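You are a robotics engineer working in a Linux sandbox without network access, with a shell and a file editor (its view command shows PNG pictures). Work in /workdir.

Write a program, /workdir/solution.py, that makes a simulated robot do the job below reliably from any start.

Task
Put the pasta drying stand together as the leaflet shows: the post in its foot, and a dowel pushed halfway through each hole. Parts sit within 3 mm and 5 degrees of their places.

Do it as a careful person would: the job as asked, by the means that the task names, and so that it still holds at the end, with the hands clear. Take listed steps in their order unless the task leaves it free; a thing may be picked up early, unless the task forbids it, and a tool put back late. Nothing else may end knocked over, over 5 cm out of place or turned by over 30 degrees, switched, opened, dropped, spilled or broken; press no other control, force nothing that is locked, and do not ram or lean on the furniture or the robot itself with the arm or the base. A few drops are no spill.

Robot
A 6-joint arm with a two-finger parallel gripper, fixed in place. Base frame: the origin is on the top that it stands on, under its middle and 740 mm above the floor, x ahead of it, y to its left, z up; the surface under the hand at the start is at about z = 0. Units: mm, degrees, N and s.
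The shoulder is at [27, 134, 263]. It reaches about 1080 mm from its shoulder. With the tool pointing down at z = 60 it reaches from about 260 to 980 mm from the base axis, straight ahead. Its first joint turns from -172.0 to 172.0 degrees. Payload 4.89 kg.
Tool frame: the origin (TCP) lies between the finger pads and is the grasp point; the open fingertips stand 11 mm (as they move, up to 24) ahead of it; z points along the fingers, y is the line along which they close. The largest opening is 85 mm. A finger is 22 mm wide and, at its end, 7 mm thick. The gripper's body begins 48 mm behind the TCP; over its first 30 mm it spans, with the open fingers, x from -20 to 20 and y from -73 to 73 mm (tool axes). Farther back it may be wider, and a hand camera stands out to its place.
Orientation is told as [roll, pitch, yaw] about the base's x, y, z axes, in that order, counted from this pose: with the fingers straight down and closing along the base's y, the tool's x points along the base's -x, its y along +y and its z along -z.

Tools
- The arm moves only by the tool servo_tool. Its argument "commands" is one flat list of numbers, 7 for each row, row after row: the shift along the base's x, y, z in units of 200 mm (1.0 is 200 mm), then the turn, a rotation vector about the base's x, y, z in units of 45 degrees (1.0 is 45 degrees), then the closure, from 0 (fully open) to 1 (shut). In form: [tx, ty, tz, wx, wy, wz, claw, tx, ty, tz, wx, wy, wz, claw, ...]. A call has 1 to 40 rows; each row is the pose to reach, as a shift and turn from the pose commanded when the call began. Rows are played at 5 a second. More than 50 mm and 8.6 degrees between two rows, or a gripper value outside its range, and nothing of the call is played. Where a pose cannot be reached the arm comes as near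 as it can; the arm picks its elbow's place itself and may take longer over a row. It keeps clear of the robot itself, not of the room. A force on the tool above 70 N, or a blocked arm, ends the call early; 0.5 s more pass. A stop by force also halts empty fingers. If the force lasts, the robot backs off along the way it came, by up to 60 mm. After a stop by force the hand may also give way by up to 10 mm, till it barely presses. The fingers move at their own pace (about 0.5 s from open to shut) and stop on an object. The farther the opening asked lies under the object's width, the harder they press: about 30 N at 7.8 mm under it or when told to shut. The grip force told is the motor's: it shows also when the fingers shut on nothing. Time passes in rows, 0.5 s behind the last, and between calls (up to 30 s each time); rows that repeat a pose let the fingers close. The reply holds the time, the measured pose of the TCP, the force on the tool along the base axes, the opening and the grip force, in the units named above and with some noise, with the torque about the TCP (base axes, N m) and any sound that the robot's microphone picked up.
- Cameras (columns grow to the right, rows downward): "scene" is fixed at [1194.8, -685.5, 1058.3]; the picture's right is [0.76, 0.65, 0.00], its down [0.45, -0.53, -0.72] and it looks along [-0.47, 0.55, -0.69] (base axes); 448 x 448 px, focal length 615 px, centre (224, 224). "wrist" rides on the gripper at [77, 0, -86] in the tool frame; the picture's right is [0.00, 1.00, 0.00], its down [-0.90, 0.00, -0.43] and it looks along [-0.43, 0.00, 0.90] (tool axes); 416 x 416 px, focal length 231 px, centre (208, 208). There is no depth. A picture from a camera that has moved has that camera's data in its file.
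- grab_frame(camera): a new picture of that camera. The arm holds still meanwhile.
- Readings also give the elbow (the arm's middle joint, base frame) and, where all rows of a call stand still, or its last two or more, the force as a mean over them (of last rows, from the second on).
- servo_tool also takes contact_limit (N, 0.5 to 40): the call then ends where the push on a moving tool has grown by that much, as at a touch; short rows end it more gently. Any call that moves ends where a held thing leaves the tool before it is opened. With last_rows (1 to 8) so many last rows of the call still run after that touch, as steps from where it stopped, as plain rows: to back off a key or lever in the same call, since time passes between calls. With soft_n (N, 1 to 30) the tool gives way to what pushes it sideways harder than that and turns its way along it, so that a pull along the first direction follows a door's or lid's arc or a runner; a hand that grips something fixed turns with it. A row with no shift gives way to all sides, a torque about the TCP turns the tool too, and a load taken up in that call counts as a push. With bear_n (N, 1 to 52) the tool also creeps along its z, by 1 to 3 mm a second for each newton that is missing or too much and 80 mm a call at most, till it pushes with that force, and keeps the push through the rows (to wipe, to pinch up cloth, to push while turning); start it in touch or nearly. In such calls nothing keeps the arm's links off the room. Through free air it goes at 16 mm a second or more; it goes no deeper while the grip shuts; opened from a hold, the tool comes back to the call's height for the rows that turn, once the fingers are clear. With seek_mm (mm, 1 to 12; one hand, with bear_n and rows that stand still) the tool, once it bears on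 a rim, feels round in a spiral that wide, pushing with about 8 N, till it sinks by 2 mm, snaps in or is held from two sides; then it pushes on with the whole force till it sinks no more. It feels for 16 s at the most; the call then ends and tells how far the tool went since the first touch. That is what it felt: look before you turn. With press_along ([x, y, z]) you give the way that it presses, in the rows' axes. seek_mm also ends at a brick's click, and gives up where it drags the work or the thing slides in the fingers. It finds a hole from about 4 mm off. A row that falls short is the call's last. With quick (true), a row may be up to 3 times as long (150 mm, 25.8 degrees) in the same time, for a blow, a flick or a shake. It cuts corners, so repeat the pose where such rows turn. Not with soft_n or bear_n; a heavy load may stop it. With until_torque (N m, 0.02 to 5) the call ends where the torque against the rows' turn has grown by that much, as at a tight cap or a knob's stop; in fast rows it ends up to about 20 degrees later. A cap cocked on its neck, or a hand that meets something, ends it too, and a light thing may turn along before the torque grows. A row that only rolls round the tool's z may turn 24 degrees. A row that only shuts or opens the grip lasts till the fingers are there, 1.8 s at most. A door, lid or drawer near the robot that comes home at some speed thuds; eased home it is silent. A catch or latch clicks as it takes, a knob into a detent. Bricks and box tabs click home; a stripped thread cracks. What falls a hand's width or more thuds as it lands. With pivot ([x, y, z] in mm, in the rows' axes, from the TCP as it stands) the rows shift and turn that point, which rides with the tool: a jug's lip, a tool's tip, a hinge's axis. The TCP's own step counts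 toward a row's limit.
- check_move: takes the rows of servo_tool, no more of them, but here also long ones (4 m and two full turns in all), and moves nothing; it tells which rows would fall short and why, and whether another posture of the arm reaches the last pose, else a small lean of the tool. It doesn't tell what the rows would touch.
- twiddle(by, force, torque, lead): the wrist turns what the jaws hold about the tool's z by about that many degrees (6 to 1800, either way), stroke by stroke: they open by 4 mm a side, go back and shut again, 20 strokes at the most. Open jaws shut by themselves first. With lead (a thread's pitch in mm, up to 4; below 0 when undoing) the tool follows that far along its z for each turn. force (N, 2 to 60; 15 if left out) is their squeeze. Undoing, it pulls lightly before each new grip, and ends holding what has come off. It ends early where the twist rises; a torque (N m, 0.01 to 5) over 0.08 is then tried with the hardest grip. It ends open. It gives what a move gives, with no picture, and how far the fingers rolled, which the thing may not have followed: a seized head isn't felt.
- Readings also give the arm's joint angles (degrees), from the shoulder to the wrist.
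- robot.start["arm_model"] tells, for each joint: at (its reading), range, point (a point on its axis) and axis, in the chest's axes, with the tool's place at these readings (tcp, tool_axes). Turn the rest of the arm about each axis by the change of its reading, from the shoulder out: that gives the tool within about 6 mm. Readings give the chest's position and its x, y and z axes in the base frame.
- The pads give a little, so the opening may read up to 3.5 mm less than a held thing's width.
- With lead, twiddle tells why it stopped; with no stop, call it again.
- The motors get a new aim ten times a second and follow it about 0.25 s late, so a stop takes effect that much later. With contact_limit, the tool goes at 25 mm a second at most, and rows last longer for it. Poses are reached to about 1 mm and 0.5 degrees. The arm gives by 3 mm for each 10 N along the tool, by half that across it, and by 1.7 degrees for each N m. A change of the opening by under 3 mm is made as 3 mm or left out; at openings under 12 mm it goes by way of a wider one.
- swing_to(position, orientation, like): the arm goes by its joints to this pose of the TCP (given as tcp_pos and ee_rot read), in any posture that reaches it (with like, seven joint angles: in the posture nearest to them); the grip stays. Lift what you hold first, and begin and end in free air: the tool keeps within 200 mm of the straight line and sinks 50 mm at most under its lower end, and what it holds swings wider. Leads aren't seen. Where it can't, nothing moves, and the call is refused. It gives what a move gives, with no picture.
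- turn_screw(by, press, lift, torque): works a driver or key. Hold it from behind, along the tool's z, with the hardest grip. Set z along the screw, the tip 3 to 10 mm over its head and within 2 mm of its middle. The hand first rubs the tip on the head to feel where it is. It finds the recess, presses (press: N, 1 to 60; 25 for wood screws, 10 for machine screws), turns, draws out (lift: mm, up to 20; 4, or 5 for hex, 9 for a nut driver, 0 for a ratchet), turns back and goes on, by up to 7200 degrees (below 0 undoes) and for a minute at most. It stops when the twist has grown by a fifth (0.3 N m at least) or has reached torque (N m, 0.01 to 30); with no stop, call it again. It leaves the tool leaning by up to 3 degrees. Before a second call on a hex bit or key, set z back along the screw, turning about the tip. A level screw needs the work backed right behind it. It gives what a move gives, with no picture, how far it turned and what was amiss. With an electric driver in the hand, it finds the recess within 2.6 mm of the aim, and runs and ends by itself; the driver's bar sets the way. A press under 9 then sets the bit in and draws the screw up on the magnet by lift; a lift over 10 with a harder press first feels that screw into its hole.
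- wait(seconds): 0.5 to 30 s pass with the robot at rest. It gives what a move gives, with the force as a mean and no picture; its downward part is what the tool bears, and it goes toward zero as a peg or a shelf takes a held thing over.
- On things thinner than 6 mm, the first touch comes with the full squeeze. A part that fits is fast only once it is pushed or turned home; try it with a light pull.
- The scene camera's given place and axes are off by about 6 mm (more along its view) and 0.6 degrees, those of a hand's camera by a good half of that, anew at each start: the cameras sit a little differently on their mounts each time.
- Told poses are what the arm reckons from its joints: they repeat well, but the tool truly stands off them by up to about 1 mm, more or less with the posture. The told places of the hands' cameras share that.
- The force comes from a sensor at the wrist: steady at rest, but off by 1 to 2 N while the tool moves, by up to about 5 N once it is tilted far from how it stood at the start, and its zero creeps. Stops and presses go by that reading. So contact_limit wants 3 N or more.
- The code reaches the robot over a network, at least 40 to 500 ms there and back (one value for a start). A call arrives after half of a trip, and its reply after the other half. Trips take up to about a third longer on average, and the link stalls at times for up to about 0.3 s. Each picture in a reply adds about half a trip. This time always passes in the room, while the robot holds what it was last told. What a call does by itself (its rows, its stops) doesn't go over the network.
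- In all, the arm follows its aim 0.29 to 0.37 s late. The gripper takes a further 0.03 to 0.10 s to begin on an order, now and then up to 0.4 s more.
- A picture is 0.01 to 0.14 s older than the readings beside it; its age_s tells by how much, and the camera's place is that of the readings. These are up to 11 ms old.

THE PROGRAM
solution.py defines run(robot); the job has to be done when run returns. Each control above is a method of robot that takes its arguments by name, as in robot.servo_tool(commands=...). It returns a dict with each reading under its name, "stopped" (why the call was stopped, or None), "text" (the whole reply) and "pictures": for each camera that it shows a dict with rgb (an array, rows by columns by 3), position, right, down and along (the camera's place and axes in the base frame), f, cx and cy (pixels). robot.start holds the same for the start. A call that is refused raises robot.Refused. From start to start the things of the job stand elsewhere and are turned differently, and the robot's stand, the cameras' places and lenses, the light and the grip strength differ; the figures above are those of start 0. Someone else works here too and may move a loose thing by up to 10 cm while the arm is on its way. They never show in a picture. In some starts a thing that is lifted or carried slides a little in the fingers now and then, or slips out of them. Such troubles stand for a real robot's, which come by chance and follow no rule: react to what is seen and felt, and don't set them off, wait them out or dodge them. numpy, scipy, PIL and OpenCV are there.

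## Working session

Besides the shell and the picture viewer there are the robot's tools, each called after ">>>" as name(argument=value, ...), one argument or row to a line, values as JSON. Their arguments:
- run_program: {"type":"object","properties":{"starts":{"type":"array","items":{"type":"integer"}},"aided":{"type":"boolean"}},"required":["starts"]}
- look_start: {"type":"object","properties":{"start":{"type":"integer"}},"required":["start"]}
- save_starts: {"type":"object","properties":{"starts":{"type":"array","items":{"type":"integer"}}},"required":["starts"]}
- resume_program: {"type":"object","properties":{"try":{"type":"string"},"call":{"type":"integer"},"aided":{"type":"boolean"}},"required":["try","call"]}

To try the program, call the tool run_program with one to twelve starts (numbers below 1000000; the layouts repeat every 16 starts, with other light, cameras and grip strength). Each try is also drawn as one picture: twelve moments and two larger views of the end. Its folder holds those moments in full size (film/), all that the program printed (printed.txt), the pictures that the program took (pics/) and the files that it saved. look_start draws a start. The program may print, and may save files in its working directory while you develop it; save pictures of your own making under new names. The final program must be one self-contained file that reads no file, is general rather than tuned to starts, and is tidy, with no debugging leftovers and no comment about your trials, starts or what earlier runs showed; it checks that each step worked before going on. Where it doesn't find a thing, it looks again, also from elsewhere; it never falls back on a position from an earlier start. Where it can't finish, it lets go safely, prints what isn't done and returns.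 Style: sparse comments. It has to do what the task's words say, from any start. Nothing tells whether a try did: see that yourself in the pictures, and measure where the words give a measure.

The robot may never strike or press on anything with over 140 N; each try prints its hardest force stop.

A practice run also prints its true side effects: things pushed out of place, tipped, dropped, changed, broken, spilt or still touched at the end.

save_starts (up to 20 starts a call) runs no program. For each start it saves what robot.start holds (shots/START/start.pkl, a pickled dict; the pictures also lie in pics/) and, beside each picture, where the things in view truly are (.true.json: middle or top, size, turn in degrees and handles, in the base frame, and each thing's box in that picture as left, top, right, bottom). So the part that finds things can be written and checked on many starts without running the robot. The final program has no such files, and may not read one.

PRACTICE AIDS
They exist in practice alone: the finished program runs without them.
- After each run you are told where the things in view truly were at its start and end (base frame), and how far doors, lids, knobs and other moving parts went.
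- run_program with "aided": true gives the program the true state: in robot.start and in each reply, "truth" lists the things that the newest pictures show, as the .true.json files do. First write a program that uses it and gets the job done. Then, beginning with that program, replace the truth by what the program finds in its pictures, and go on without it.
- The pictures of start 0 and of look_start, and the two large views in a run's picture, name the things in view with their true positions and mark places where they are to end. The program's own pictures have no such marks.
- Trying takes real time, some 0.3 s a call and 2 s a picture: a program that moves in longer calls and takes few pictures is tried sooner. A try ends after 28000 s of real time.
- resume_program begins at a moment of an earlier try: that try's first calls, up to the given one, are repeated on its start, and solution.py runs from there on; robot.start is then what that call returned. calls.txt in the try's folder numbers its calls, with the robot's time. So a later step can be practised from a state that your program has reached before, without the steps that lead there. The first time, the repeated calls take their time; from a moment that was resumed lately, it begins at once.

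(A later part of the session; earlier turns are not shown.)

>>> run_program(
  starts=[48],
  aided=true,
)

```text
start 48: the program ran to its end; ended at 709 s after 346 calls; force stops 0; side effects: none; picture: runs/020_start48/film.png
truly, at the start (base frame, mm): round foot middle [587.0, 197.0, 14.0], turned 179.0 degrees; drilled post middle [648.0, -54.0, 17.0], turned 46.0 degrees; dowel middle [344.0, 51.0, 21.0], turned 20.0 degrees; dowel middle [327.0, 95.0, 21.0], turned 20.0 degrees; dowel middle [312.0, 137.0, 21.0], turned 20.0 degrees; dowel middle [851.0, -8.0, 21.0], turned 1.0 degrees; dowel middle [850.0, 39.0, 21.0], turned 1.0 degrees; dowel middle [850.0, 84.0, 21.0], turned 1.0 degrees; leaflet middle [241.0, 337.0, 133.0], turned -2.0 degrees
truly, at the end (base frame, mm): round foot middle [587.0, 197.0, 14.0], turned 179.0 degrees; drilled post middle [643.0, -58.0, 17.0], turned 44.0 degrees; dowel middle [344.0, 51.0, 21.0], turned 20.0 degrees; dowel middle [327.0, 95.0, 21.0], turned 20.0 degrees; dowel middle [312.0, 137.0, 21.0], turned 20.0 degrees; dowel middle [851.0, -8.0, 21.0], turned 1.0 degrees; dowel middle [850.0, 39.0, 21.0], turned 1.0 degrees; dowel middle [850.0, 84.0, 21.0], turned 1.0 degrees; dowel rest middle [850.0, 38.0, 11.0], turned 1.0 degrees; post block middle [740.0, 205.0, 13.0], turned 0.0 degrees
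post: the tenon did not go into the socket
post: the tenon did not go into the socket
post: the post has shifted in the fingers
post: the tenon did not go into the socket
post: the tenon did not go into the socket
post: the post has shifted in the fingers
post: the post has shifted in the fingers
Not done: the post, all dowels
real time 909 s, cpu 22 s
```

```bash
cd /workdir; cut -c1-250 runs/020_start48/out.txt | head -100
```

```text
> survey [] #0 0s
  > rise [] #1 0s
  find_leaflet [5] [242.3 246.3   0. ]ERR [6.  4.8 0.3] yaw -2
  > look_round [] #5 9s
  find_leaflet [5, 8, 10, 12, 14] [237.  239.4   0. ]ERR [ 0.4 -1.9  0.2] yaw
  find_post [5, 8, 10, 12, 14] [651.3 -53.5  17. ]ERR [3.3 0.5 0. ] yaw 45
  > make_room [] #14 27s
  > calibrate [] #14 27s
    = {}
> seat_post [] #26 46s
  > take_post [] #26 46s
    > locate_post [] #26 46s
      find_post [29] [648.9 -54.6  17.1]ERR [ 0.9 -0.6  0.1] yaw
    > plan_post_grasp [] #29 51s
      = [ 0.8  8.6 46. ] z [-0.1 -0.8 -0.6] x [ 0.1  0.6 -0.8] [-0.4  0.4 -0.8]
    fit POST [33] share 0.81 moved [ 0.1 -1.3  0. ] [-1.2 -0.   0.1] ERR [ 0.2 -1.6  0.1] yaw 45.5/-44.5 true 46.0 tilt 90.0 true 90
    fit POST [29, 33] share 0.77 moved [0.2 0.2 0.1] [ 0.1  0.  -0.4] ERR [ 0.3 -1.5  0.3] yaw 45.5/-44.5 true 46.0 tilt 90.1 true 90
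    > take [34.0] #33 58s
      #34 [ 695.9 -100.8   54.3] F [ 1.1 -0.9  0.1] w 46.0
      #35 [681.7 -87.6  25.8] F [ 1.3 -1.2  0.1] w 46.0
      #36 [681.7 -87.9  26.1] F [ 1.4 -1.1  1.4] w 33.6
      #37 [681.2 -87.6  85.8] F [ 1.2 -1.1 -1.2] w 33.6
  > look_at_held_post [] #39 70s
    fit POST [39] share 0.48 moved [-1.  -1.  -0.5] [-0.6  0.  -0.3] ERR [ 1.4 -1.6 -1. ] yaw 75.9/-15.0 true 76.0 tilt 79.4 true 80
  > locate_foot [] #39 70s
    fit FOOT [39] share 0.84 moved [ 0.6 -0.5 -0. ] [ 0.  0. -0.] ERR [ 0.6 -0.1 -0.5] yaw 15.8/65.1 true 179.0 tilt 0.0 true 0
  > look_at_held_post [] #41 80s
    fit POST [41] share 0.60 moved [0.2 2.  0.4] [-0.6  0.  -0.9] ERR [ 0.8 -0.6  2.2] yaw -165.2/-69.1 true -165.0 tilt 0.8 true 0
  > lower_post [] #41 80s
    #42 [587.8 189.5 225.6] F [ 1.8 -0.8 -1.9] w 33.6
    #43 [587.8 189.6 221.6] F [ 1.7 -0.9 -1.1] w 33.6
    #44 STOP stopped in row 4: the force on the tool changed by as much as was asked; the commanded pose now lies on the row's line, as far along as the tool got ['tcp_pos: [588.6, 189.5, 218.9]', 'ft_force: [1.4, -0.7, 0.0]', 'grip_width: 33.6', 'jo
    = False
  > look_at_held_post [] #47 90s
    fit POST [47] share 0.54 moved [0.  0.6 0.2] [ 0.1 -0.1  0. ] ERR [ 0.7 -1.1  2.5] yaw -164.5/94.7 true -164.0 tilt 0.2 true 1
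  > lower_post [] #47 90s
    #48 [587.4 190.8 225.1] F [ 1.6 -0.7 -1.1] w 33.6
    #49 [586.4 190.1 221.6] F [ 1.3 -0.9 -1.3] w 33.6
    #50 STOP stopped in row 4: the force on the tool changed by as much as was asked; the commanded pose now lies on the row's line, as far along as the tool got ['tcp_pos: [586.8, 190.1, 218.5]', 'ft_force: [1.9, -0.8, 0.8]', 'grip_width: 33.6', 'jo
    = False
  > look_at_held_post [] #54 111s
    fit POST [54] share 0.59 moved [-0.1 -0.1 -0.7] [ 0.8 -0.   0.3] ERR [ 0.  -1.4  1.6] yaw 45.9/-44.8 true 46.0 tilt 79.9 true 80
  > locate_foot [] #54 111s
    fit FOOT [54] share 0.82 moved [ 0.5 -0.8 -0. ] [ 0.  0. -0.] ERR [ 0.5 -0.4 -0.5] yaw 15.8/64.3 true 179.0 tilt 0.0 true 0
  > look_at_held_post [] #57 124s
    fit POST [57] share 0.54 moved [0.2 0.7 1. ] [-0.9 -0.  -0.4] ERR [ 1.  -2.   2.5] yaw -164.6/-73.5 true -164.0 tilt 1.0 true 0
  > lower_post [] #57 124s
    #58 [586.9 190.9 225.4] F [ 2.1 -0.8 -1.7] w 33.6
    #59 [586.9 191.2 221.2] F [ 1.5 -1.5 -1.3] w 33.6
    #60 STOP stopped in row 4: the force on the tool changed by as much as was asked; the commanded pose now lies on the row's line, as far along as the tool got ['tcp_pos: [587.7, 190.7, 218.5]', 'ft_force: [1.2, -1.1, 1.1]', 'grip_width: 33.6', 'jo
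    = False
  > look_at_held_post [] #63 133s
    fit POST [63] share 0.58 moved [ 0.1 -0.  -0.1] [ 0.2  0.  -0.3] ERR [ 1.3 -1.2  3. ] yaw -164.4/-162.8 true -164.0 tilt 0.3 true 1
  > lower_post [] #63 133s
    #64 [586.8 190.5 225.3] F [ 2.1 -0.9 -0.9] w 33.6
    #65 [587.  190.7 221.1] F [ 1.1 -1.1 -1.5] w 33.6
    #66 STOP stopped in row 4: the force on the tool changed by as much as was asked; the commanded pose now lies on the row's line, as far along as the tool got ['tcp_pos: [587.3, 190.7, 218.7]', 'ft_force: [1.9, -0.6, 0.3]', 'grip_width: 33.6', 'jo
    = False
  > look_at_held_post [] #70 153s
    fit POST [70] share 0.57 moved [-0.2 -0.7 -1. ] [ 0.8 -0.   0.7] ERR [ 0.1 -1.6  2.1] yaw 45.6/-45.1 true 46.0 tilt 79.7 true 80
  > locate_foot [] #70 153s
    fit FOOT [70] share 0.82 moved [ 0.7 -0.8 -0. ] [ 0.  0. -0.] ERR [ 0.7 -0.4 -0.5] yaw 15.8/64.1 true 179.0 tilt 0.0 true 0
  > look_at_held_post [] #73 167s
    fit POST [73] share 0.65 moved [ 0.1 -0.1  0.7] [-0.9  0.  -0.1] ERR [ 1.2 -1.1  2.3] yaw -164.6/-72.4 true -164.0 tilt 0.9 true 0
  > lower_post [] #73 167s
    #74 [587.4 189.6 225.9] F [ 1.5 -1.  -1.4] w 33.6
    #75 [587.4 189.7 221.6] F [ 1.8 -1.  -1.6] w 33.6
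    #76 STOP stopped in row 4: the force on the tool changed by as much as was asked; the commanded pose now lies on the row's line, as far along as the tool got ['tcp_pos: [587.7, 189.8, 218.6]', 'ft_force: [1.4, -1.0, 0.3]', 'grip_width: 33.6', 'jo
    = False
  > look_at_held_post [] #79 176s
    fit POST [79] share 0.46 moved [0.1 0.6 0.3] [ 0.  -0.  -0.4] ERR [ 0.9 -1.   2.3] yaw -164.5/-111.2 true -164.0 tilt 0.2 true 1
  > lower_post [] #79 176s
    #80 [586.9 190.4 224.9] F [ 1.4 -1.  -1.4] w 33.6
    #81 [587.  190.6 221.3] F [ 1.7 -0.8 -0.9] w 33.6
    #82 STOP stopped in row 4: the force on the tool changed by as much as was asked; the commanded pose now lies on the row's line, as far along as the tool got ['tcp_pos: [587.5, 190.8, 218.6]', 'ft_force: [1.3, -0.5, 0.9]', 'grip_width: 33.6', 'jo
    = False
  !! the tenon did not go into the socket
> let_go [] #83 184s
  > release [46] #86 201s
> seat_post [] #88 204s
  > take_post [] #88 204s
    > locate_post [] #88 204s
      find_post [91] [647.8 -55.3  17. ]ERR [ 0.8 -0.3  0. ] yaw
    > plan_post_grasp [] #91 207s
      = [-0.3 12.1 28.5] z [ 0.  -0.8 -0.6] x [-0.   0.6 -0.8] [-0.3  0.5 -0.8]
    fit POST [94] share 0.60 moved [ 0.3 -0.6  0. ] [-1.   0.   0.1] ERR [ 0.6 -1.   0. ] yaw 45.5/-44.5 true 46.0 tilt 90.0 true 90
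    fit POST [91, 94] share 0.68 moved [0.1 0.1 0.1] [ 0.4  0.  -0. ] ERR [ 0.7 -0.9  0.2] yaw 45.5/-44.5 true 46.0 tilt 90.4 true 90
    > take [34.0] #94 210s
      #95 [679.9 -93.1  57.5] F [ 1.8 -0.8  0. ] w 46.0
      #96 [666.8 -77.2  28.5] F [ 1.5 -0.5  0.3] w 46.0
      #97 [667.1 -77.1  28.7] F [ 1.6 -1.   0.7] w 34.0
      #98 [667.6 -77.   89.2] F [ 0.9 -0.7 -1.5] w 34.0
  > look_at_held_post [] #100 223s
    fit POST [100] share 0.55 moved [-0.5  1.1 -0.2] [-0.5 -0.  -1.7] ERR [ 0.5 -1.4  1.2] yaw 29.4/-60.1 true 30.0 tilt 79.7 true 80
  > locate_foot [] #100 223s
    fit FOOT [100] share 0.85 moved [-1.1  0.5 -0. ] [ 0.  0. -0.] ERR [-1.4  0.4 -0.5] yaw 15.8/63.9 true 179.0 tilt 0.0 true 0
  > look_at_held_post [] #103 237s
    fit POST [103] share 0.49 moved [0.2 2.2 0.5] [-0.5 -0.1 -2. ] ERR [ 1.4 -2.3  2.1] yaw -166.5/-57.7 true -165.0 tilt 0.8 true 0
  > lower_post [] #103 237s
    #104 [589.  188.1 207.2] F [ 1.4 -1.  -1.3] w 34.0
```

```bash
cd /workdir; ls; wc -l src/*.py; cat build.sh; cat dev.py
```

```text
__pycache__
build.sh
collect.py
dbg.py
dev.py
feas.py
full.py
lay.py
lib0.py
logs.py
m004.pkl
m1.npy
m1.py
m2.npy
m2.py
mont.py
pics
runs
shots
showlog.py
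solution.py
src
start0
t_cl.py
t_coarse.py
t_col.py
t_feat.py
t_fit.py
t_show.py
t_sv.py
t_wall.py
truthlib.py
view
vis0.py
   88 src/p0_head.py
   57 src/p1_kin.py
  134 src/p2_room.py
  140 src/p3_view.py
  127 src/p4_find.py
  205 src/p5_fit.py
  123 src/p6_arm.py
  599 src/p7_job.py
 1473 total
#!/bin/sh
cd /workdir; cat src/p*.py > full.py
import sys,time,pickle,functools,inspect; sys.path.insert(0,'/workdir')
import full as F
from full import *
import dbg
np.set_printoptions(precision=1,suppress=True,linewidth=220)
OUT=open('out.txt','w'); S=dict(n=0,depth=0,truth=None,t0=time.time(),log=[],fits=[])
def log(*a): print('  '*S['depth']+' '.join(str(x) for x in a),file=OUT,flush=True)
NAMES={id(getattr(F,n)):n for n in 'POST BARE_POST SEATED_POST DISC FOOT DOWEL LEAFLET'.split()}
TN=dict(POST='drilled post',BARE_POST='drilled post',SEATED_POST='drilled post',DISC='round foot',FOOT='round foot',DOWEL='dowel',LEAFLET='leaflet')
def hook(robot):
    for name in ('servo_tool','grab_frame','wait'):
        def w(f=getattr(robot,name),name=name,**k):
            r=f(**k); S['n']+=1
            if name=='grab_frame':
                S['truth']=r.get('truth'); r['pictures'][k['camera']]['n']=S['n']; r['pictures'][k['camera']]['truth']=r.get('truth')
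            elif r['stopped'] or 'out of reach' in r['text'] or 'sound' in r['text'] or 'hear' in r['text']: log('#%d'%S['n'],'STOP',r['stopped'],[l for l in r['text'].split('\n') if l.split(':')[0] not in('time_s','ee_rot','ft_torque','grasp_force','elbow','chest position','chest axes',"joints allow a turn about the tool's z of")])
            elif S.get('verbose') and name=='servo_tool': log('#%d'%S['n'],np.array(r['tcp_pos']),'F',np.array(r.get('mean force',r['ft_force'])),'w',r['grip_width'])
            return r
        setattr(robot,name,w)
    vi=View.__init__
    def init(self,picture,mount,tool=None,opening=None):
        vi(self,picture,mount,tool,opening); self.n=picture.get('n',0); self.truth=picture.get('truth'); S['log'].append((self.n,picture,mount,tool,opening))
    View.__init__=init
    f0=F.fit
    def fit(model,views,T,frame,spread,reaches=(5,3,2)):
        R,s=f0(model,views,T,frame,spread,reaches); n=NAMES[id(model)]
        st=[f.function for f in inspect.stack(0)[1:4]]
        S['fits'].append((n,[v.n for v in views],T,frame,spread,reaches,R,s,st))
        if not any(x.startswith('find_') for x in st): log('fit',n,[v.n for v in views],'share %.2f'%s,'moved',(inverse(frame)@R@inverse(T)@frame)[:3,3],turn_between(T,R)@frame[:3,:3],cmp(n,R,views[-1].truth))
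        return R,s
    F.fit=fit
    def cmp(n,R,truth):
        c=[t for t in truth or [] if t['name']==TN[n]]
        if not c or R is None: return ''
        p=place(R,{'LEAFLET':(0,96,133),'DISC':(0,0,14),'FOOT':(0,0,14)}.get(n,(0,0,0)))
        t=min(c,key=lambda t:np.linalg.norm(p-t['centre']))
        return 'ERR %s yaw %.1f/%.1f true %s tilt %.1f true %s'%(p-t['centre'],azimuth(R[:3,0]),azimuth(R[:3,2]),t['yaw'],np.degrees(np.arccos(np.clip(R[2,2],-1,1))),t['tilt'])
    for fn,n in (('find_post','POST'),('find_leaflet','LEAFLET'),('find_dowels','DOWEL')):
        def w(views,*a,f=getattr(F,fn),fn=fn,n=n):
            r=f(views,*a); vs=views if isinstance(views,list) else [views]
            tr=[t for v in vs for t in v.truth or []]
            log(fn,[v.n for v in vs],'none' if r is None else ' | '.join(str(x[:3,3])+cmp(n,x,tr)[:24] for x in (r if isinstance(r,list) else [r]))); return r
        setattr(F,fn,w)
    for name,f in list(vars(Job).items()):
        if inspect.isfunction(f) and name not in('__init__','note_obstacles','hole_frame','seat_for','tilt','plan_pick','plan_insertion','persist','do','look_down'):
            def w(self,*a,f=f,name=name,**k):
                log('>',name,[x for x in a if isinstance(x,(int,float,tuple))],'#%d'%S['n'],'%.0fs'%(time.time()-S['t0'])); S['depth']+=1
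                v=S.get('verbose'); S['verbose']=v or name in('push','lower_post','take','make_room','straighten_post')
                try:
                    r=f(self,*a,**k)
                    if name=='plan_dowel' and r: log('=',r[0][:3,3],r[3:],'draw',(r[2][1]-r[2][0])[:3,3])
                    if name=='plan_post_grasp': log('=',place(inverse(self.post),r[:3,3]),'z',r[:3,2]@self.post[:3,:3],'x',r[:3,0]@self.post[:3,:3],r[:3,2])
                    if name in('measure_dowel','push','lower_post','calibrate'): log('=',r if name in('push','lower_post') else {k:round(float(x),1) for k,x in self.filled.items()})
                    return r
                except Trouble as e: log('!!',e); raise
                finally: S['depth']-=1; S['verbose']=v
            setattr(Job,name,w)
def run(robot):
    hook(robot)
    try: F.run(robot)
    finally:
        pickle.dump(dict(log=S['log'],fits=S['fits']),open('log.pkl','wb')); print('real time %.0f s, cpu %.0f s'%(time.time()-S['t0'],time.process_time()))
```

```bash
cd /workdir; cat src/p0_head.py src/p1*.py src/p2*.py src/p3*.py
```

```text
"""Assembles the pasta drying stand: the post into its foot, then a dowel halfway through each hole."""
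import itertools

import cv2
import numpy as np
from scipy.ndimage import map_coordinates
from scipy.optimize import least_squares
from scipy.spatial.transform import Rotation

# The parts, in mm. The post's frame: origin at its middle, z to the knob, x along the lowest hole.
FOOT_R, FOOT_TOP, SOCKET = 85.0, 28.0, 10.25
POST_R, POST_HALF, SHOULDER, TENON = 17.0, 142.5, -119.5, 10.0
SEAT_Z = FOOT_TOP - SHOULDER
HOLES = [(-20.5 + 24.0 * k, 30.0 * k) for k in range(6)]
DOWEL_R, DOWEL_HALF, REST_Z = 5.0, 130.0, 21.0
LEAFLET_TOP = np.array([(-210.0, 156, 265), (210, 156, 265)])
TABLE_DEPTH = 680.0

# The hand, in the tool frame.
DOWN = np.diag([-1.0, 1.0, -1.0])
FULL_OPENING = 85.0
X, Y, Z = np.eye(3)


class Trouble(Exception):
    """A step that did not work."""


def unit(v):
    return v / np.linalg.norm(v, axis=-1, keepdims=True)


def heading(degrees):
    a = np.radians(degrees)
    return np.stack([np.cos(a), np.sin(a), 0 * a], -1)


def azimuth(v):
    return np.degrees(np.arctan2(v[1], v[0]))


def wrap(angle, period=360.0):
    return (angle + period / 2) % period - period / 2


def turn(degrees):
    """The rotation matrix of a rotation vector in degrees."""
    return cv2.Rodrigues(np.radians(np.asarray(degrees, float)))[0]


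def turn_between(a, b):
    return np.degrees(Rotation.from_matrix(b[:3, :3] @ a[:3, :3].T).as_rotvec())


def pose(position=(0, 0, 0), rotation=np.eye(3)):
    T = np.eye(4)
    T[:3, :3], T[:3, 3] = rotation, position
    return T


def shifted(T, shift):
    return pose(T[:3, 3] + shift, T[:3, :3])


def turned(T, degrees, about):
    R = turn(degrees)
    return pose(about + R @ (T[:3, 3] - about), R @ T[:3, :3])


def place(T, points):
    return np.asarray(points) @ T[:3, :3].T + T[:3, 3]


def inverse(T):
    return np.linalg.inv(T)


def level_pose(position, yaw):
    return pose(position, turn(yaw * Z))


def line(start, end, step=35.0, angle=7.0):
    """Poses along the straight way from start (left out) to end."""
    shift, spin = end[:3, 3] - start[:3, 3], turn_between(start, end)
    n = max(1, int(np.ceil(max(np.linalg.norm(shift) / step, np.linalg.norm(spin) / angle))))
    return [pose(start[:3, 3] + shift * i / n, turn(spin * i / n) @ start[:3, :3]) for i in range(1, n + 1)]


class Kinematics:
    """The arm in its elbow-up posture."""

    def __init__(self, start):
        model = start["arm_model"]
        at, point, axis = (np.array(model[key], float) for key in ("at", "point", "axis"))
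        limits = np.delete(np.array(model["range"], float), 2, 0)
        self.low, self.high = limits[:, 0] + 2, limits[:, 1] - 2
        self.low[2], self.low[4], self.high[4] = 14, 20, 160
        self.base = point[0] + [0, 0, start["chest position"][2]]
        local = (point - point[0]) @ turn(at[0] * Z)
        self.side_upper, self.side_fore, self.side_wrist = local[1, 1], local[3, 1], local[6, 1]
        self.upper = np.linalg.norm((local[3] - local[1])[::2])
        self.fore = np.linalg.norm((local[4] - local[3])[::2])
        self.wrist = abs((point[6] - point[5]) @ axis[5])
        self.hand = abs((np.array(model["tcp"]) - point[5]) @ axis[6])

    def forward(self, q):
        """Tool poses and the arm's key points for an array of joint angles."""
        q = np.radians(np.atleast_2d(q))
        out = heading(np.degrees(q[:, 0]))
        side = np.cross(Z, out)
        pitch = q[:, 1] + q[:, 2] - q[:, 3]

        def leaning(angle):
            return out * np.sin(angle)[:, None] + Z * np.cos(angle)[:, None]

        elbow = self.base + self.upper * leaning(q[:, 1])
        forearm_end = elbow + self.fore * leaning(q[:, 1] + q[:, 2])
        centre = forearm_end + self.wrist * leaning(pitch + np.pi / 2) + self.side_wrist * side
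        inner = Rotation.from_euler("YXZ", np.column_stack([pitch, np.pi / 2 - q[:, 4], -q[:, 5]]))
        T = np.tile(np.eye(4), (len(q), 1, 1))
        T[:, :3, :3] = (Rotation.from_rotvec(q[:, :1] * Z) * inner).as_matrix() @ DOWN
        T[:, :3, 3] = centre + self.hand * T[:, :3, 2]
        return T, dict(shoulder=self.base + self.side_upper * side, elbow=elbow + self.side_upper * side,
                       fore=elbow + self.side_fore * side, wrist1=forearm_end + self.side_fore * side,
                       wrist2=forearm_end + self.side_wrist * side, wrist3=centre)

    def solve(self, T):
        """Joint angles for an array of tool poses; rows of NaN where one is out of reach."""
        T = np.reshape(T, (-1, 4, 4))
        w = T[:, :3, 3] - self.hand * T[:, :3, 2] - self.base
        with np.errstate(invalid="ignore"):
            reach = np.sqrt(w[:, 0] ** 2 + w[:, 1] ** 2 - self.side_wrist ** 2)
            q1 = np.arctan2(w[:, 1], w[:, 0]) - np.arctan2(self.side_wrist, np.nan_to_num(reach))
            inner = Rotation.from_rotvec(-q1[:, None] * Z).as_matrix() @ T[:, :3, :3] @ DOWN
            pitch = np.arctan2(inner[:, 0, 2], inner[:, 2, 2])
            q5 = np.pi / 2 + np.arcsin(np.clip(inner[:, 1, 2], -1, 1))
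            q6 = -np.arctan2(inner[:, 1, 0], inner[:, 1, 1])
            r, z = reach - self.wrist * np.cos(pitch), w[:, 2] + self.wrist * np.sin(pitch)
            q3 = np.arccos((r * r + z * z - self.upper ** 2 - self.fore ** 2) / (2 * self.upper * self.fore))
            q2 = np.arctan2(r, z) - np.arctan2(self.fore * np.sin(q3), self.upper + self.fore * np.cos(q3))
            q = np.degrees(np.column_stack([wrap(q1, 2 * np.pi), q2, q3, q2 + q3 - pitch, q5, q6]))
            q[~(np.all((q >= self.low) & (q <= self.high), 1) & (reach > 110))] = np.nan
        return q


def rod_distance(points, a, b):
    along = b - a
    share = np.clip(np.sum((points - a) * along, -1) / np.sum(along * along, -1), 0, 1)
    return np.linalg.norm(points - a - share[..., None] * along, axis=-1)


def box_distance(points, low, high):
    gap = np.maximum(np.subtract(low, points), points - high)
    return np.linalg.norm(np.maximum(gap, 0), axis=-1) + np.minimum(gap.max(-1), 0)


def rod_ends(T, half):
    return place(T, [-half * Z, half * Z])


def rod_spheres(T, half, radius):
    """Spheres along a rod that lies on the z axis of T."""
    points = np.linspace(*rod_ends(T, half), 11)
    return np.column_stack([points, np.full(len(points), radius)])


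class Room:
    """What the arm must keep clear of, and ways round it."""

    CLUTTER, TALL = 36.0, 290.0
    BODY = np.array([(0, 0, -60, 26), (0, 0, -100, 42), (0, 0, -135, 44), (0, 0, -170, 44), (0, 0, -205, 46),
                     (0, 0, -242, 55), (0, 0, -268, 46), (80, 0, -97, 25), (55, 0, -110, 16),
                     (-47, 10, -91, 21), (-47, -10, -91, 21)], float)
    LINKS = (("shoulder", "elbow", 52, 7), ("elbow", "fore", 62, 3), ("fore", "wrist1", 46, 7),
             ("wrist1", "wrist2", 54, 3), ("wrist2", "wrist3", 48, 3))
    # How far the first joint may turn towards the stand's mast, by the second joint's angle.
    MAST = ((-5, 2, 22, 30, 40, 45, 50, 54), (-105.5, -108, -107.5, -109.5, -114.5, -119.5, -129, -140))

    def __init__(self, kin):
        self.kin = kin
        self.leaflet = None
        self.wall = None
        self.rods = []
        self.ceiling = self.TALL
        self.random = np.random.default_rng(0)

    def fixed_distance(self, points):
        """Distance to the robot's stand, the leaflet, the wall and what is stored along the wall."""
        gaps = [box_distance(points, (-145, -210, 66), (160, 130, 102)),
                rod_distance(points, np.array([-105, -155, 100.0]), np.array([-105, -155, 1200.0])) - 34]
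        if self.leaflet is not None:
            x, y, z = np.moveaxis(place(inverse(self.leaflet), points), -1, 0)
            sides = np.stack([np.abs(x) - 210, np.maximum(0.508 * z - 0.861 * y, y - 195), z - 265], -1)
            gaps.append(np.linalg.norm(np.maximum(sides, 0), axis=-1) + np.minimum(sides.max(-1), 0))
        if self.wall is not None:
            depth = place(inverse(self.wall), points)[..., 1]
            gaps += [-depth, np.maximum(-depth - 100, points[..., 2] - 180)]
        return np.min(gaps, 0)

    def clearance(self, q, opening, held=None, working=False):
        """The smallest gap for each row of joint angles. At work the fingers and their load may touch the parts."""
        q = np.atleast_2d(q)
        valid = ~np.isnan(q).any(1)
        T, key = self.kin.forward(np.nan_to_num(q))
        half = opening / 2
        tips = np.array([(0, s * y, z, r) for s in (1, -1) for y, z, r in
                         ((half + 3, 10, 14), (half + 8, -12, 15), (half / 2 + 28, -38, 20), (46, -62, 22))])
        spheres = np.vstack([self.BODY, tips] + ([] if held is None else [held]))
        points = np.einsum("nij,sj->nsi", T[:, :3, :3], spheres[:, :3]) + T[:, None, :3, 3]
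        gaps = [self.fixed_distance(points) - spheres[:, 3]]
        base = np.broadcast_to(self.kin.base, key["elbow"].shape)
        for a, b, radius in ((base - 170 * Z, base + 20 * Z, 72), (base, key["shoulder"], 72),
                             (key["shoulder"], key["elbow"], 55), (key["fore"], key["wrist1"], 30)):
            gaps.append(rod_distance(points, a[:, None], b[:, None]) - radius - spheres[:, 3] + 10)
        if working:
            spheres, points = self.BODY, points[:, :len(self.BODY)]
        links = np.concatenate([np.linspace(key[a], key[b], n, axis=1) for a, b, _, n in self.LINKS], 1)[:, 1:]
        widths = np.concatenate([np.full(n, radius) for _, _, radius, n in self.LINKS])[1:]
        gaps.append(self.fixed_distance(links) - widths)
        points, radii = np.concatenate([points, links], 1), np.concatenate([spheres[:, 3], widths])
        allowance = 15 if working else 0
        far = np.linalg.norm(points[..., :2] - self.kin.base[:2], axis=-1) > 230
        gaps.append(points[..., 2] - np.where(far, self.ceiling, self.CLUTTER) - radii + allowance)
        gaps += [rod_distance(points, a, b) - radius - radii + allowance for a, b, radius in self.rods]
        if self.leaflet is not None:
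            tip = base + 160 * unit(key["shoulder"] - base)
            gaps.append(12 + 3 * (rod_distance(place(self.leaflet, LEAFLET_TOP), base[:, None], tip[:, None]) - 62))
        gaps.append(12 + 10 * (q[:, :1] - np.interp(q[:, 1:2], *self.MAST)))
        return np.where(valid, np.concatenate(gaps, 1).min(1), -1000.0)

    def work_cost(self, corners, opening, held=None):
        """Grows as straight moves through these tool poses come near things; infinite where they cannot be made."""
        q = self.kin.solve([corners[0]] + [T for a, b in zip(corners, corners[1:]) for T in line(a, b)])
        if not np.abs(np.diff(q, axis=0)).max() < 30:
            return np.inf
        gap = self.clearance(q, opening, held, working=True).min()
        return max(0, 30 - gap) if gap > 12 else np.inf

    def effort(self, a, b):
        return np.linalg.norm((b - a) * (12, 10, 7, 4, 4, 2.5), axis=-1)

    def sweep(self, corners):
        legs = [np.linspace(a, b, int(self.effort(a, b) / 22) + 2)[1:] for a, b in zip(corners, corners[1:])]
        return np.vstack([corners[0]] + legs)

    def route(self, start, goal, opening, held=None):
        """A short free way between two sets of joint angles, or None."""
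        ends = self.clearance([start, goal], opening, held)

        def free(corners, margin):
            q = self.sweep(corners)
            wanted = np.minimum(margin, np.minimum(ends[0] - 3 + 0.12 * self.effort(q, start),
                                                   ends[1] - 3 + 0.12 * self.effort(q, goal)))
            return bool(np.all(self.clearance(q, opening, held) >= wanted))

        def near(q):
            T = self.kin.forward(q)[0][0]
            shifts = [(0, 0, h) for h in (40, 90, 160, 240, 320)]
            shifts += list(self.random.uniform((-220, -220, 0), (220, 220, 340), (40, 3)))
            options = self.kin.solve([shifted(T, shift) for shift in shifts])
            return [q] + list(options[self.clearance(options, opening, held) > 25])

        for margin in (45, 25):
            if free([start, goal], margin):
                return self.sweep([start, goal])
            outs = [q for q in near(start) if free([start, q], margin)]
            ins = [q for q in near(goal) if free([q, goal], margin)]
            ways = [[start, a, b, goal] for a in outs for b in ins]
            ways.sort(key=lambda way: sum(map(self.effort, way, way[1:])))
            for _ in range(200 if ways else 0):
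                way = ways[self.random.integers(len(ways))]
                middle = (way[1] + way[2]) / 2 + self.random.normal(0, (15, 15, 20, 25, 15, 30))
                ways.append(way[:2] + [np.clip(middle, self.kin.low, self.kin.high)] + way[2:])
            for way in ways:
                if free(way, margin):
                    return self.sweep(way)
        return None


def tool_pose(reply):
    return pose(reply["tcp_pos"], Rotation.from_euler("xyz", reply["ee_rot"], degrees=True).as_matrix() @ DOWN)


def camera_pose(picture):
    u, _, vt = np.linalg.svd(np.column_stack([picture["right"], picture["down"], picture["along"]]))
    return pose(picture["position"], u @ vt)


def nudge(x):
    """The pose change of six numbers: a shift and a rotation vector in degrees."""
    return pose(x[:3], turn(x[3:]))


def box_corners(xs, ys, zs):
    return np.array(list(itertools.product(xs, ys, zs)), float)


def fingertip(opening):
    """How far the fingertips stand ahead of the TCP."""
    return np.sqrt(57.1 ** 2 - (opening / 2 - 4.9) ** 2) - 34


def gripper_shapes(opening):
    """Convex pieces of the gripper, in the tool frame."""
    half, joint = opening / 2, fingertip(opening) - 45
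    pad = box_corners((-11, 11), (half + 0.3, half + 8), (joint + 6, joint + 45))
    heel = box_corners((-14, 14), (half + 5, half + 30), (joint - 14, joint - 2))
    finger = [pad, np.vstack([heel, box_corners((-8, 8), (half + 7, half + 13), (joint + 28,))]),
              np.vstack([box_corners((-19.5, 19.5), (half + 3.5, half + 15), (joint - 6, joint + 3)),
                         box_corners((-19.5, 19.5), (8, 20), (-77,))]),
              np.vstack([heel, box_corners((-14, 14), (20, 66), (-72,))])]
    body = np.vstack([box_corners((-18, 18), (-18, 18), (-55,)), box_corners((-36, 36), (-36, 36), (-80,))])
    return finger + [shape * (1, -1, 1) for shape in finger] + [body]


class View:
    """A picture with its camera. A view from the hand also holds the tool pose and hides the gripper."""

    def __init__(self, picture, mount, tool=None, opening=None):
        self.rgb = picture["rgb"].astype(np.float32)
        self.log = np.log(self.rgb + 10)
        self.f, self.centre = picture["f"], np.array([picture["cx"], picture["cy"]]) - 0.5
        self.tool, self.opening = tool, opening
        self.set_mount(mount)
        self.table = table_colour(self.log[::3, ::3][self.clear[::3, ::3] > 0])

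    def set_mount(self, mount, margin=0):
        self.camera = mount if self.tool is None else self.tool @ mount
        self.eye = self.camera[:3, 3]
        self.clear = np.pad(np.ones(np.subtract(self.rgb.shape[:2], 4), np.uint8), 2)
        if self.tool is not None:
            self.hide([place(self.tool, shape) for shape in gripper_shapes(self.opening)], margin)

    def hide(self, shapes, margin=0):
        for shape in shapes:
            hull = cv2.convexHull(np.clip(self.pixels(shape), -5000, 5000).round().astype(np.int32))
            cv2.fillConvexPoly(self.clear, hull, 0)
            cv2.polylines(self.clear, [hull], True, 0, 2 * margin + 1)

    def pixels(self, points, camera=None):
        camera = self.camera if camera is None else camera
        local = (points - camera[:3, 3]) @ camera[:3, :3]
        return local[..., :2] / np.maximum(local[..., 2:], 1.0) * self.f + self.centre

    def point_at(self, pixel, height):
        ray = self.camera[:3, :3] @ np.append((pixel - self.centre) / self.f, 1)
        return self.eye + ray * (height - self.eye[2]) / ray[2]

    def sample(self, image, uv):
        """The image's values at these pixels, and whether each is in plain sight."""
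        flat = np.clip(uv, -9, 9000).astype(np.float32).reshape(-1, 2)
        grid = np.resize(flat, (-(-len(flat) // 1000), 1000, 2))
        values = cv2.remap(image, grid, None, cv2.INTER_LINEAR, borderMode=cv2.BORDER_REPLICATE)
        seen = cv2.remap(self.clear, grid, None, cv2.INTER_NEAREST)
        values = values.reshape((-1,) + image.shape[2:])[:len(flat)]
        return values.reshape(uv.shape[:-1] + image.shape[2:]), seen.ravel()[:len(flat)].reshape(uv.shape[:-1]) > 0


class TopView:
    """Views redrawn as one map of a level; colours are logarithms, counted from the table's."""

    def __init__(self, views, middle, half, pitch, height):
        self.pitch, self.n = pitch, int(half / pitch)
        steps = np.arange(-self.n, self.n + 1) * pitch
        offsets = np.stack(np.broadcast_arrays(steps[None, :], steps[:, None], 0.0), -1)
        self.points = offsets + (middle[0], middle[1], height)
        layers = []
        for view in views:
            log, seen = view.sample(view.log, view.pixels(self.points))
            layers.append(np.where(seen[..., None], log - view.table, 9))
        layers = np.sort(layers, 0)
        count = np.sum(layers < 9, 0, keepdims=True)
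        self.seen = (count[0, ..., 0] > 0) & (np.linalg.norm(offsets, axis=-1) < half)
        median = sum(np.take_along_axis(layers, i, 0)[0] for i in (count // 2, (count - 1) // 2)) / 2
        self.colour = np.where(self.seen[..., None], median, 0).astype(np.float32)

    def peaks(self, score, apart, count):
        score = score.copy()
        for _ in range(count):
            row, column = np.unravel_index(np.argmax(score), score.shape)
            yield float(score[row, column]), row, column
            cv2.circle(score, (int(column), int(row)), int(apart / self.pitch), -9.0, -1)

    def bars(self, channels, respond, length, cap, apart=20, count=1, angles=np.arange(0, 180, 2.0)):
        """The best (score, middle, yaw) of straight things. respond gets a function that reads the channels
        at a distance to the left of the thing; its answer should be high along it and low past its ends."""
        size, turn_point = (2 * self.n + 1,) * 2, (float(self.n),) * 2
        image = np.dstack([channels, self.seen]).astype(np.float32)
        best, yaws = np.full(size, -9.0, np.float32), np.zeros(size)
        inner, outer = (int(span / self.pitch / 2) * 2 + 1 for span in (length, length + 2 * cap))
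        for angle in angles:
            matrix = cv2.getRotationMatrix2D(turn_point, float(angle), 1.0)
            level, seen = cv2.warpAffine(image, matrix, size), [True]

            def beside(distance):
                rows = np.roll(level, -int(round(distance / self.pitch)), 0)
                seen[0] = seen[0] & (rows[..., -1] > 0.99)
                return rows[..., :-1]

            response = respond(beside)
            response = np.where(seen[0], response, 0.25).astype(np.float32)
            within, whole = (cv2.boxFilter(response, -1, (n, 1), normalize=False) for n in (inner, outer))
            score = within / inner - 0.4 * (whole - within) / (outer - inner)
            score = cv2.warpAffine(score, matrix, size, flags=cv2.INTER_LINEAR | cv2.WARP_INVERSE_MAP)
            yaws[score > best] = angle
            best = np.maximum(best, score)
        return [(score, self.points[row, column], yaws[row, column])
                for score, row, column in self.peaks(best, apart, count)]


def table_colour(log):
    """The table is the brighter part of what is strongly orange."""
    warmth = log[:, 0] - log[:, 2]
    orange = log[(warmth > 0.5) & (log[:, 1] - log[:, 2] > 0.55 * warmth)]
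    if len(orange) < 20:
        return np.log(np.float32([210, 160, 95]))
    return np.median(orange[orange[:, 1] >= np.median(orange[:, 1])], 0)
```

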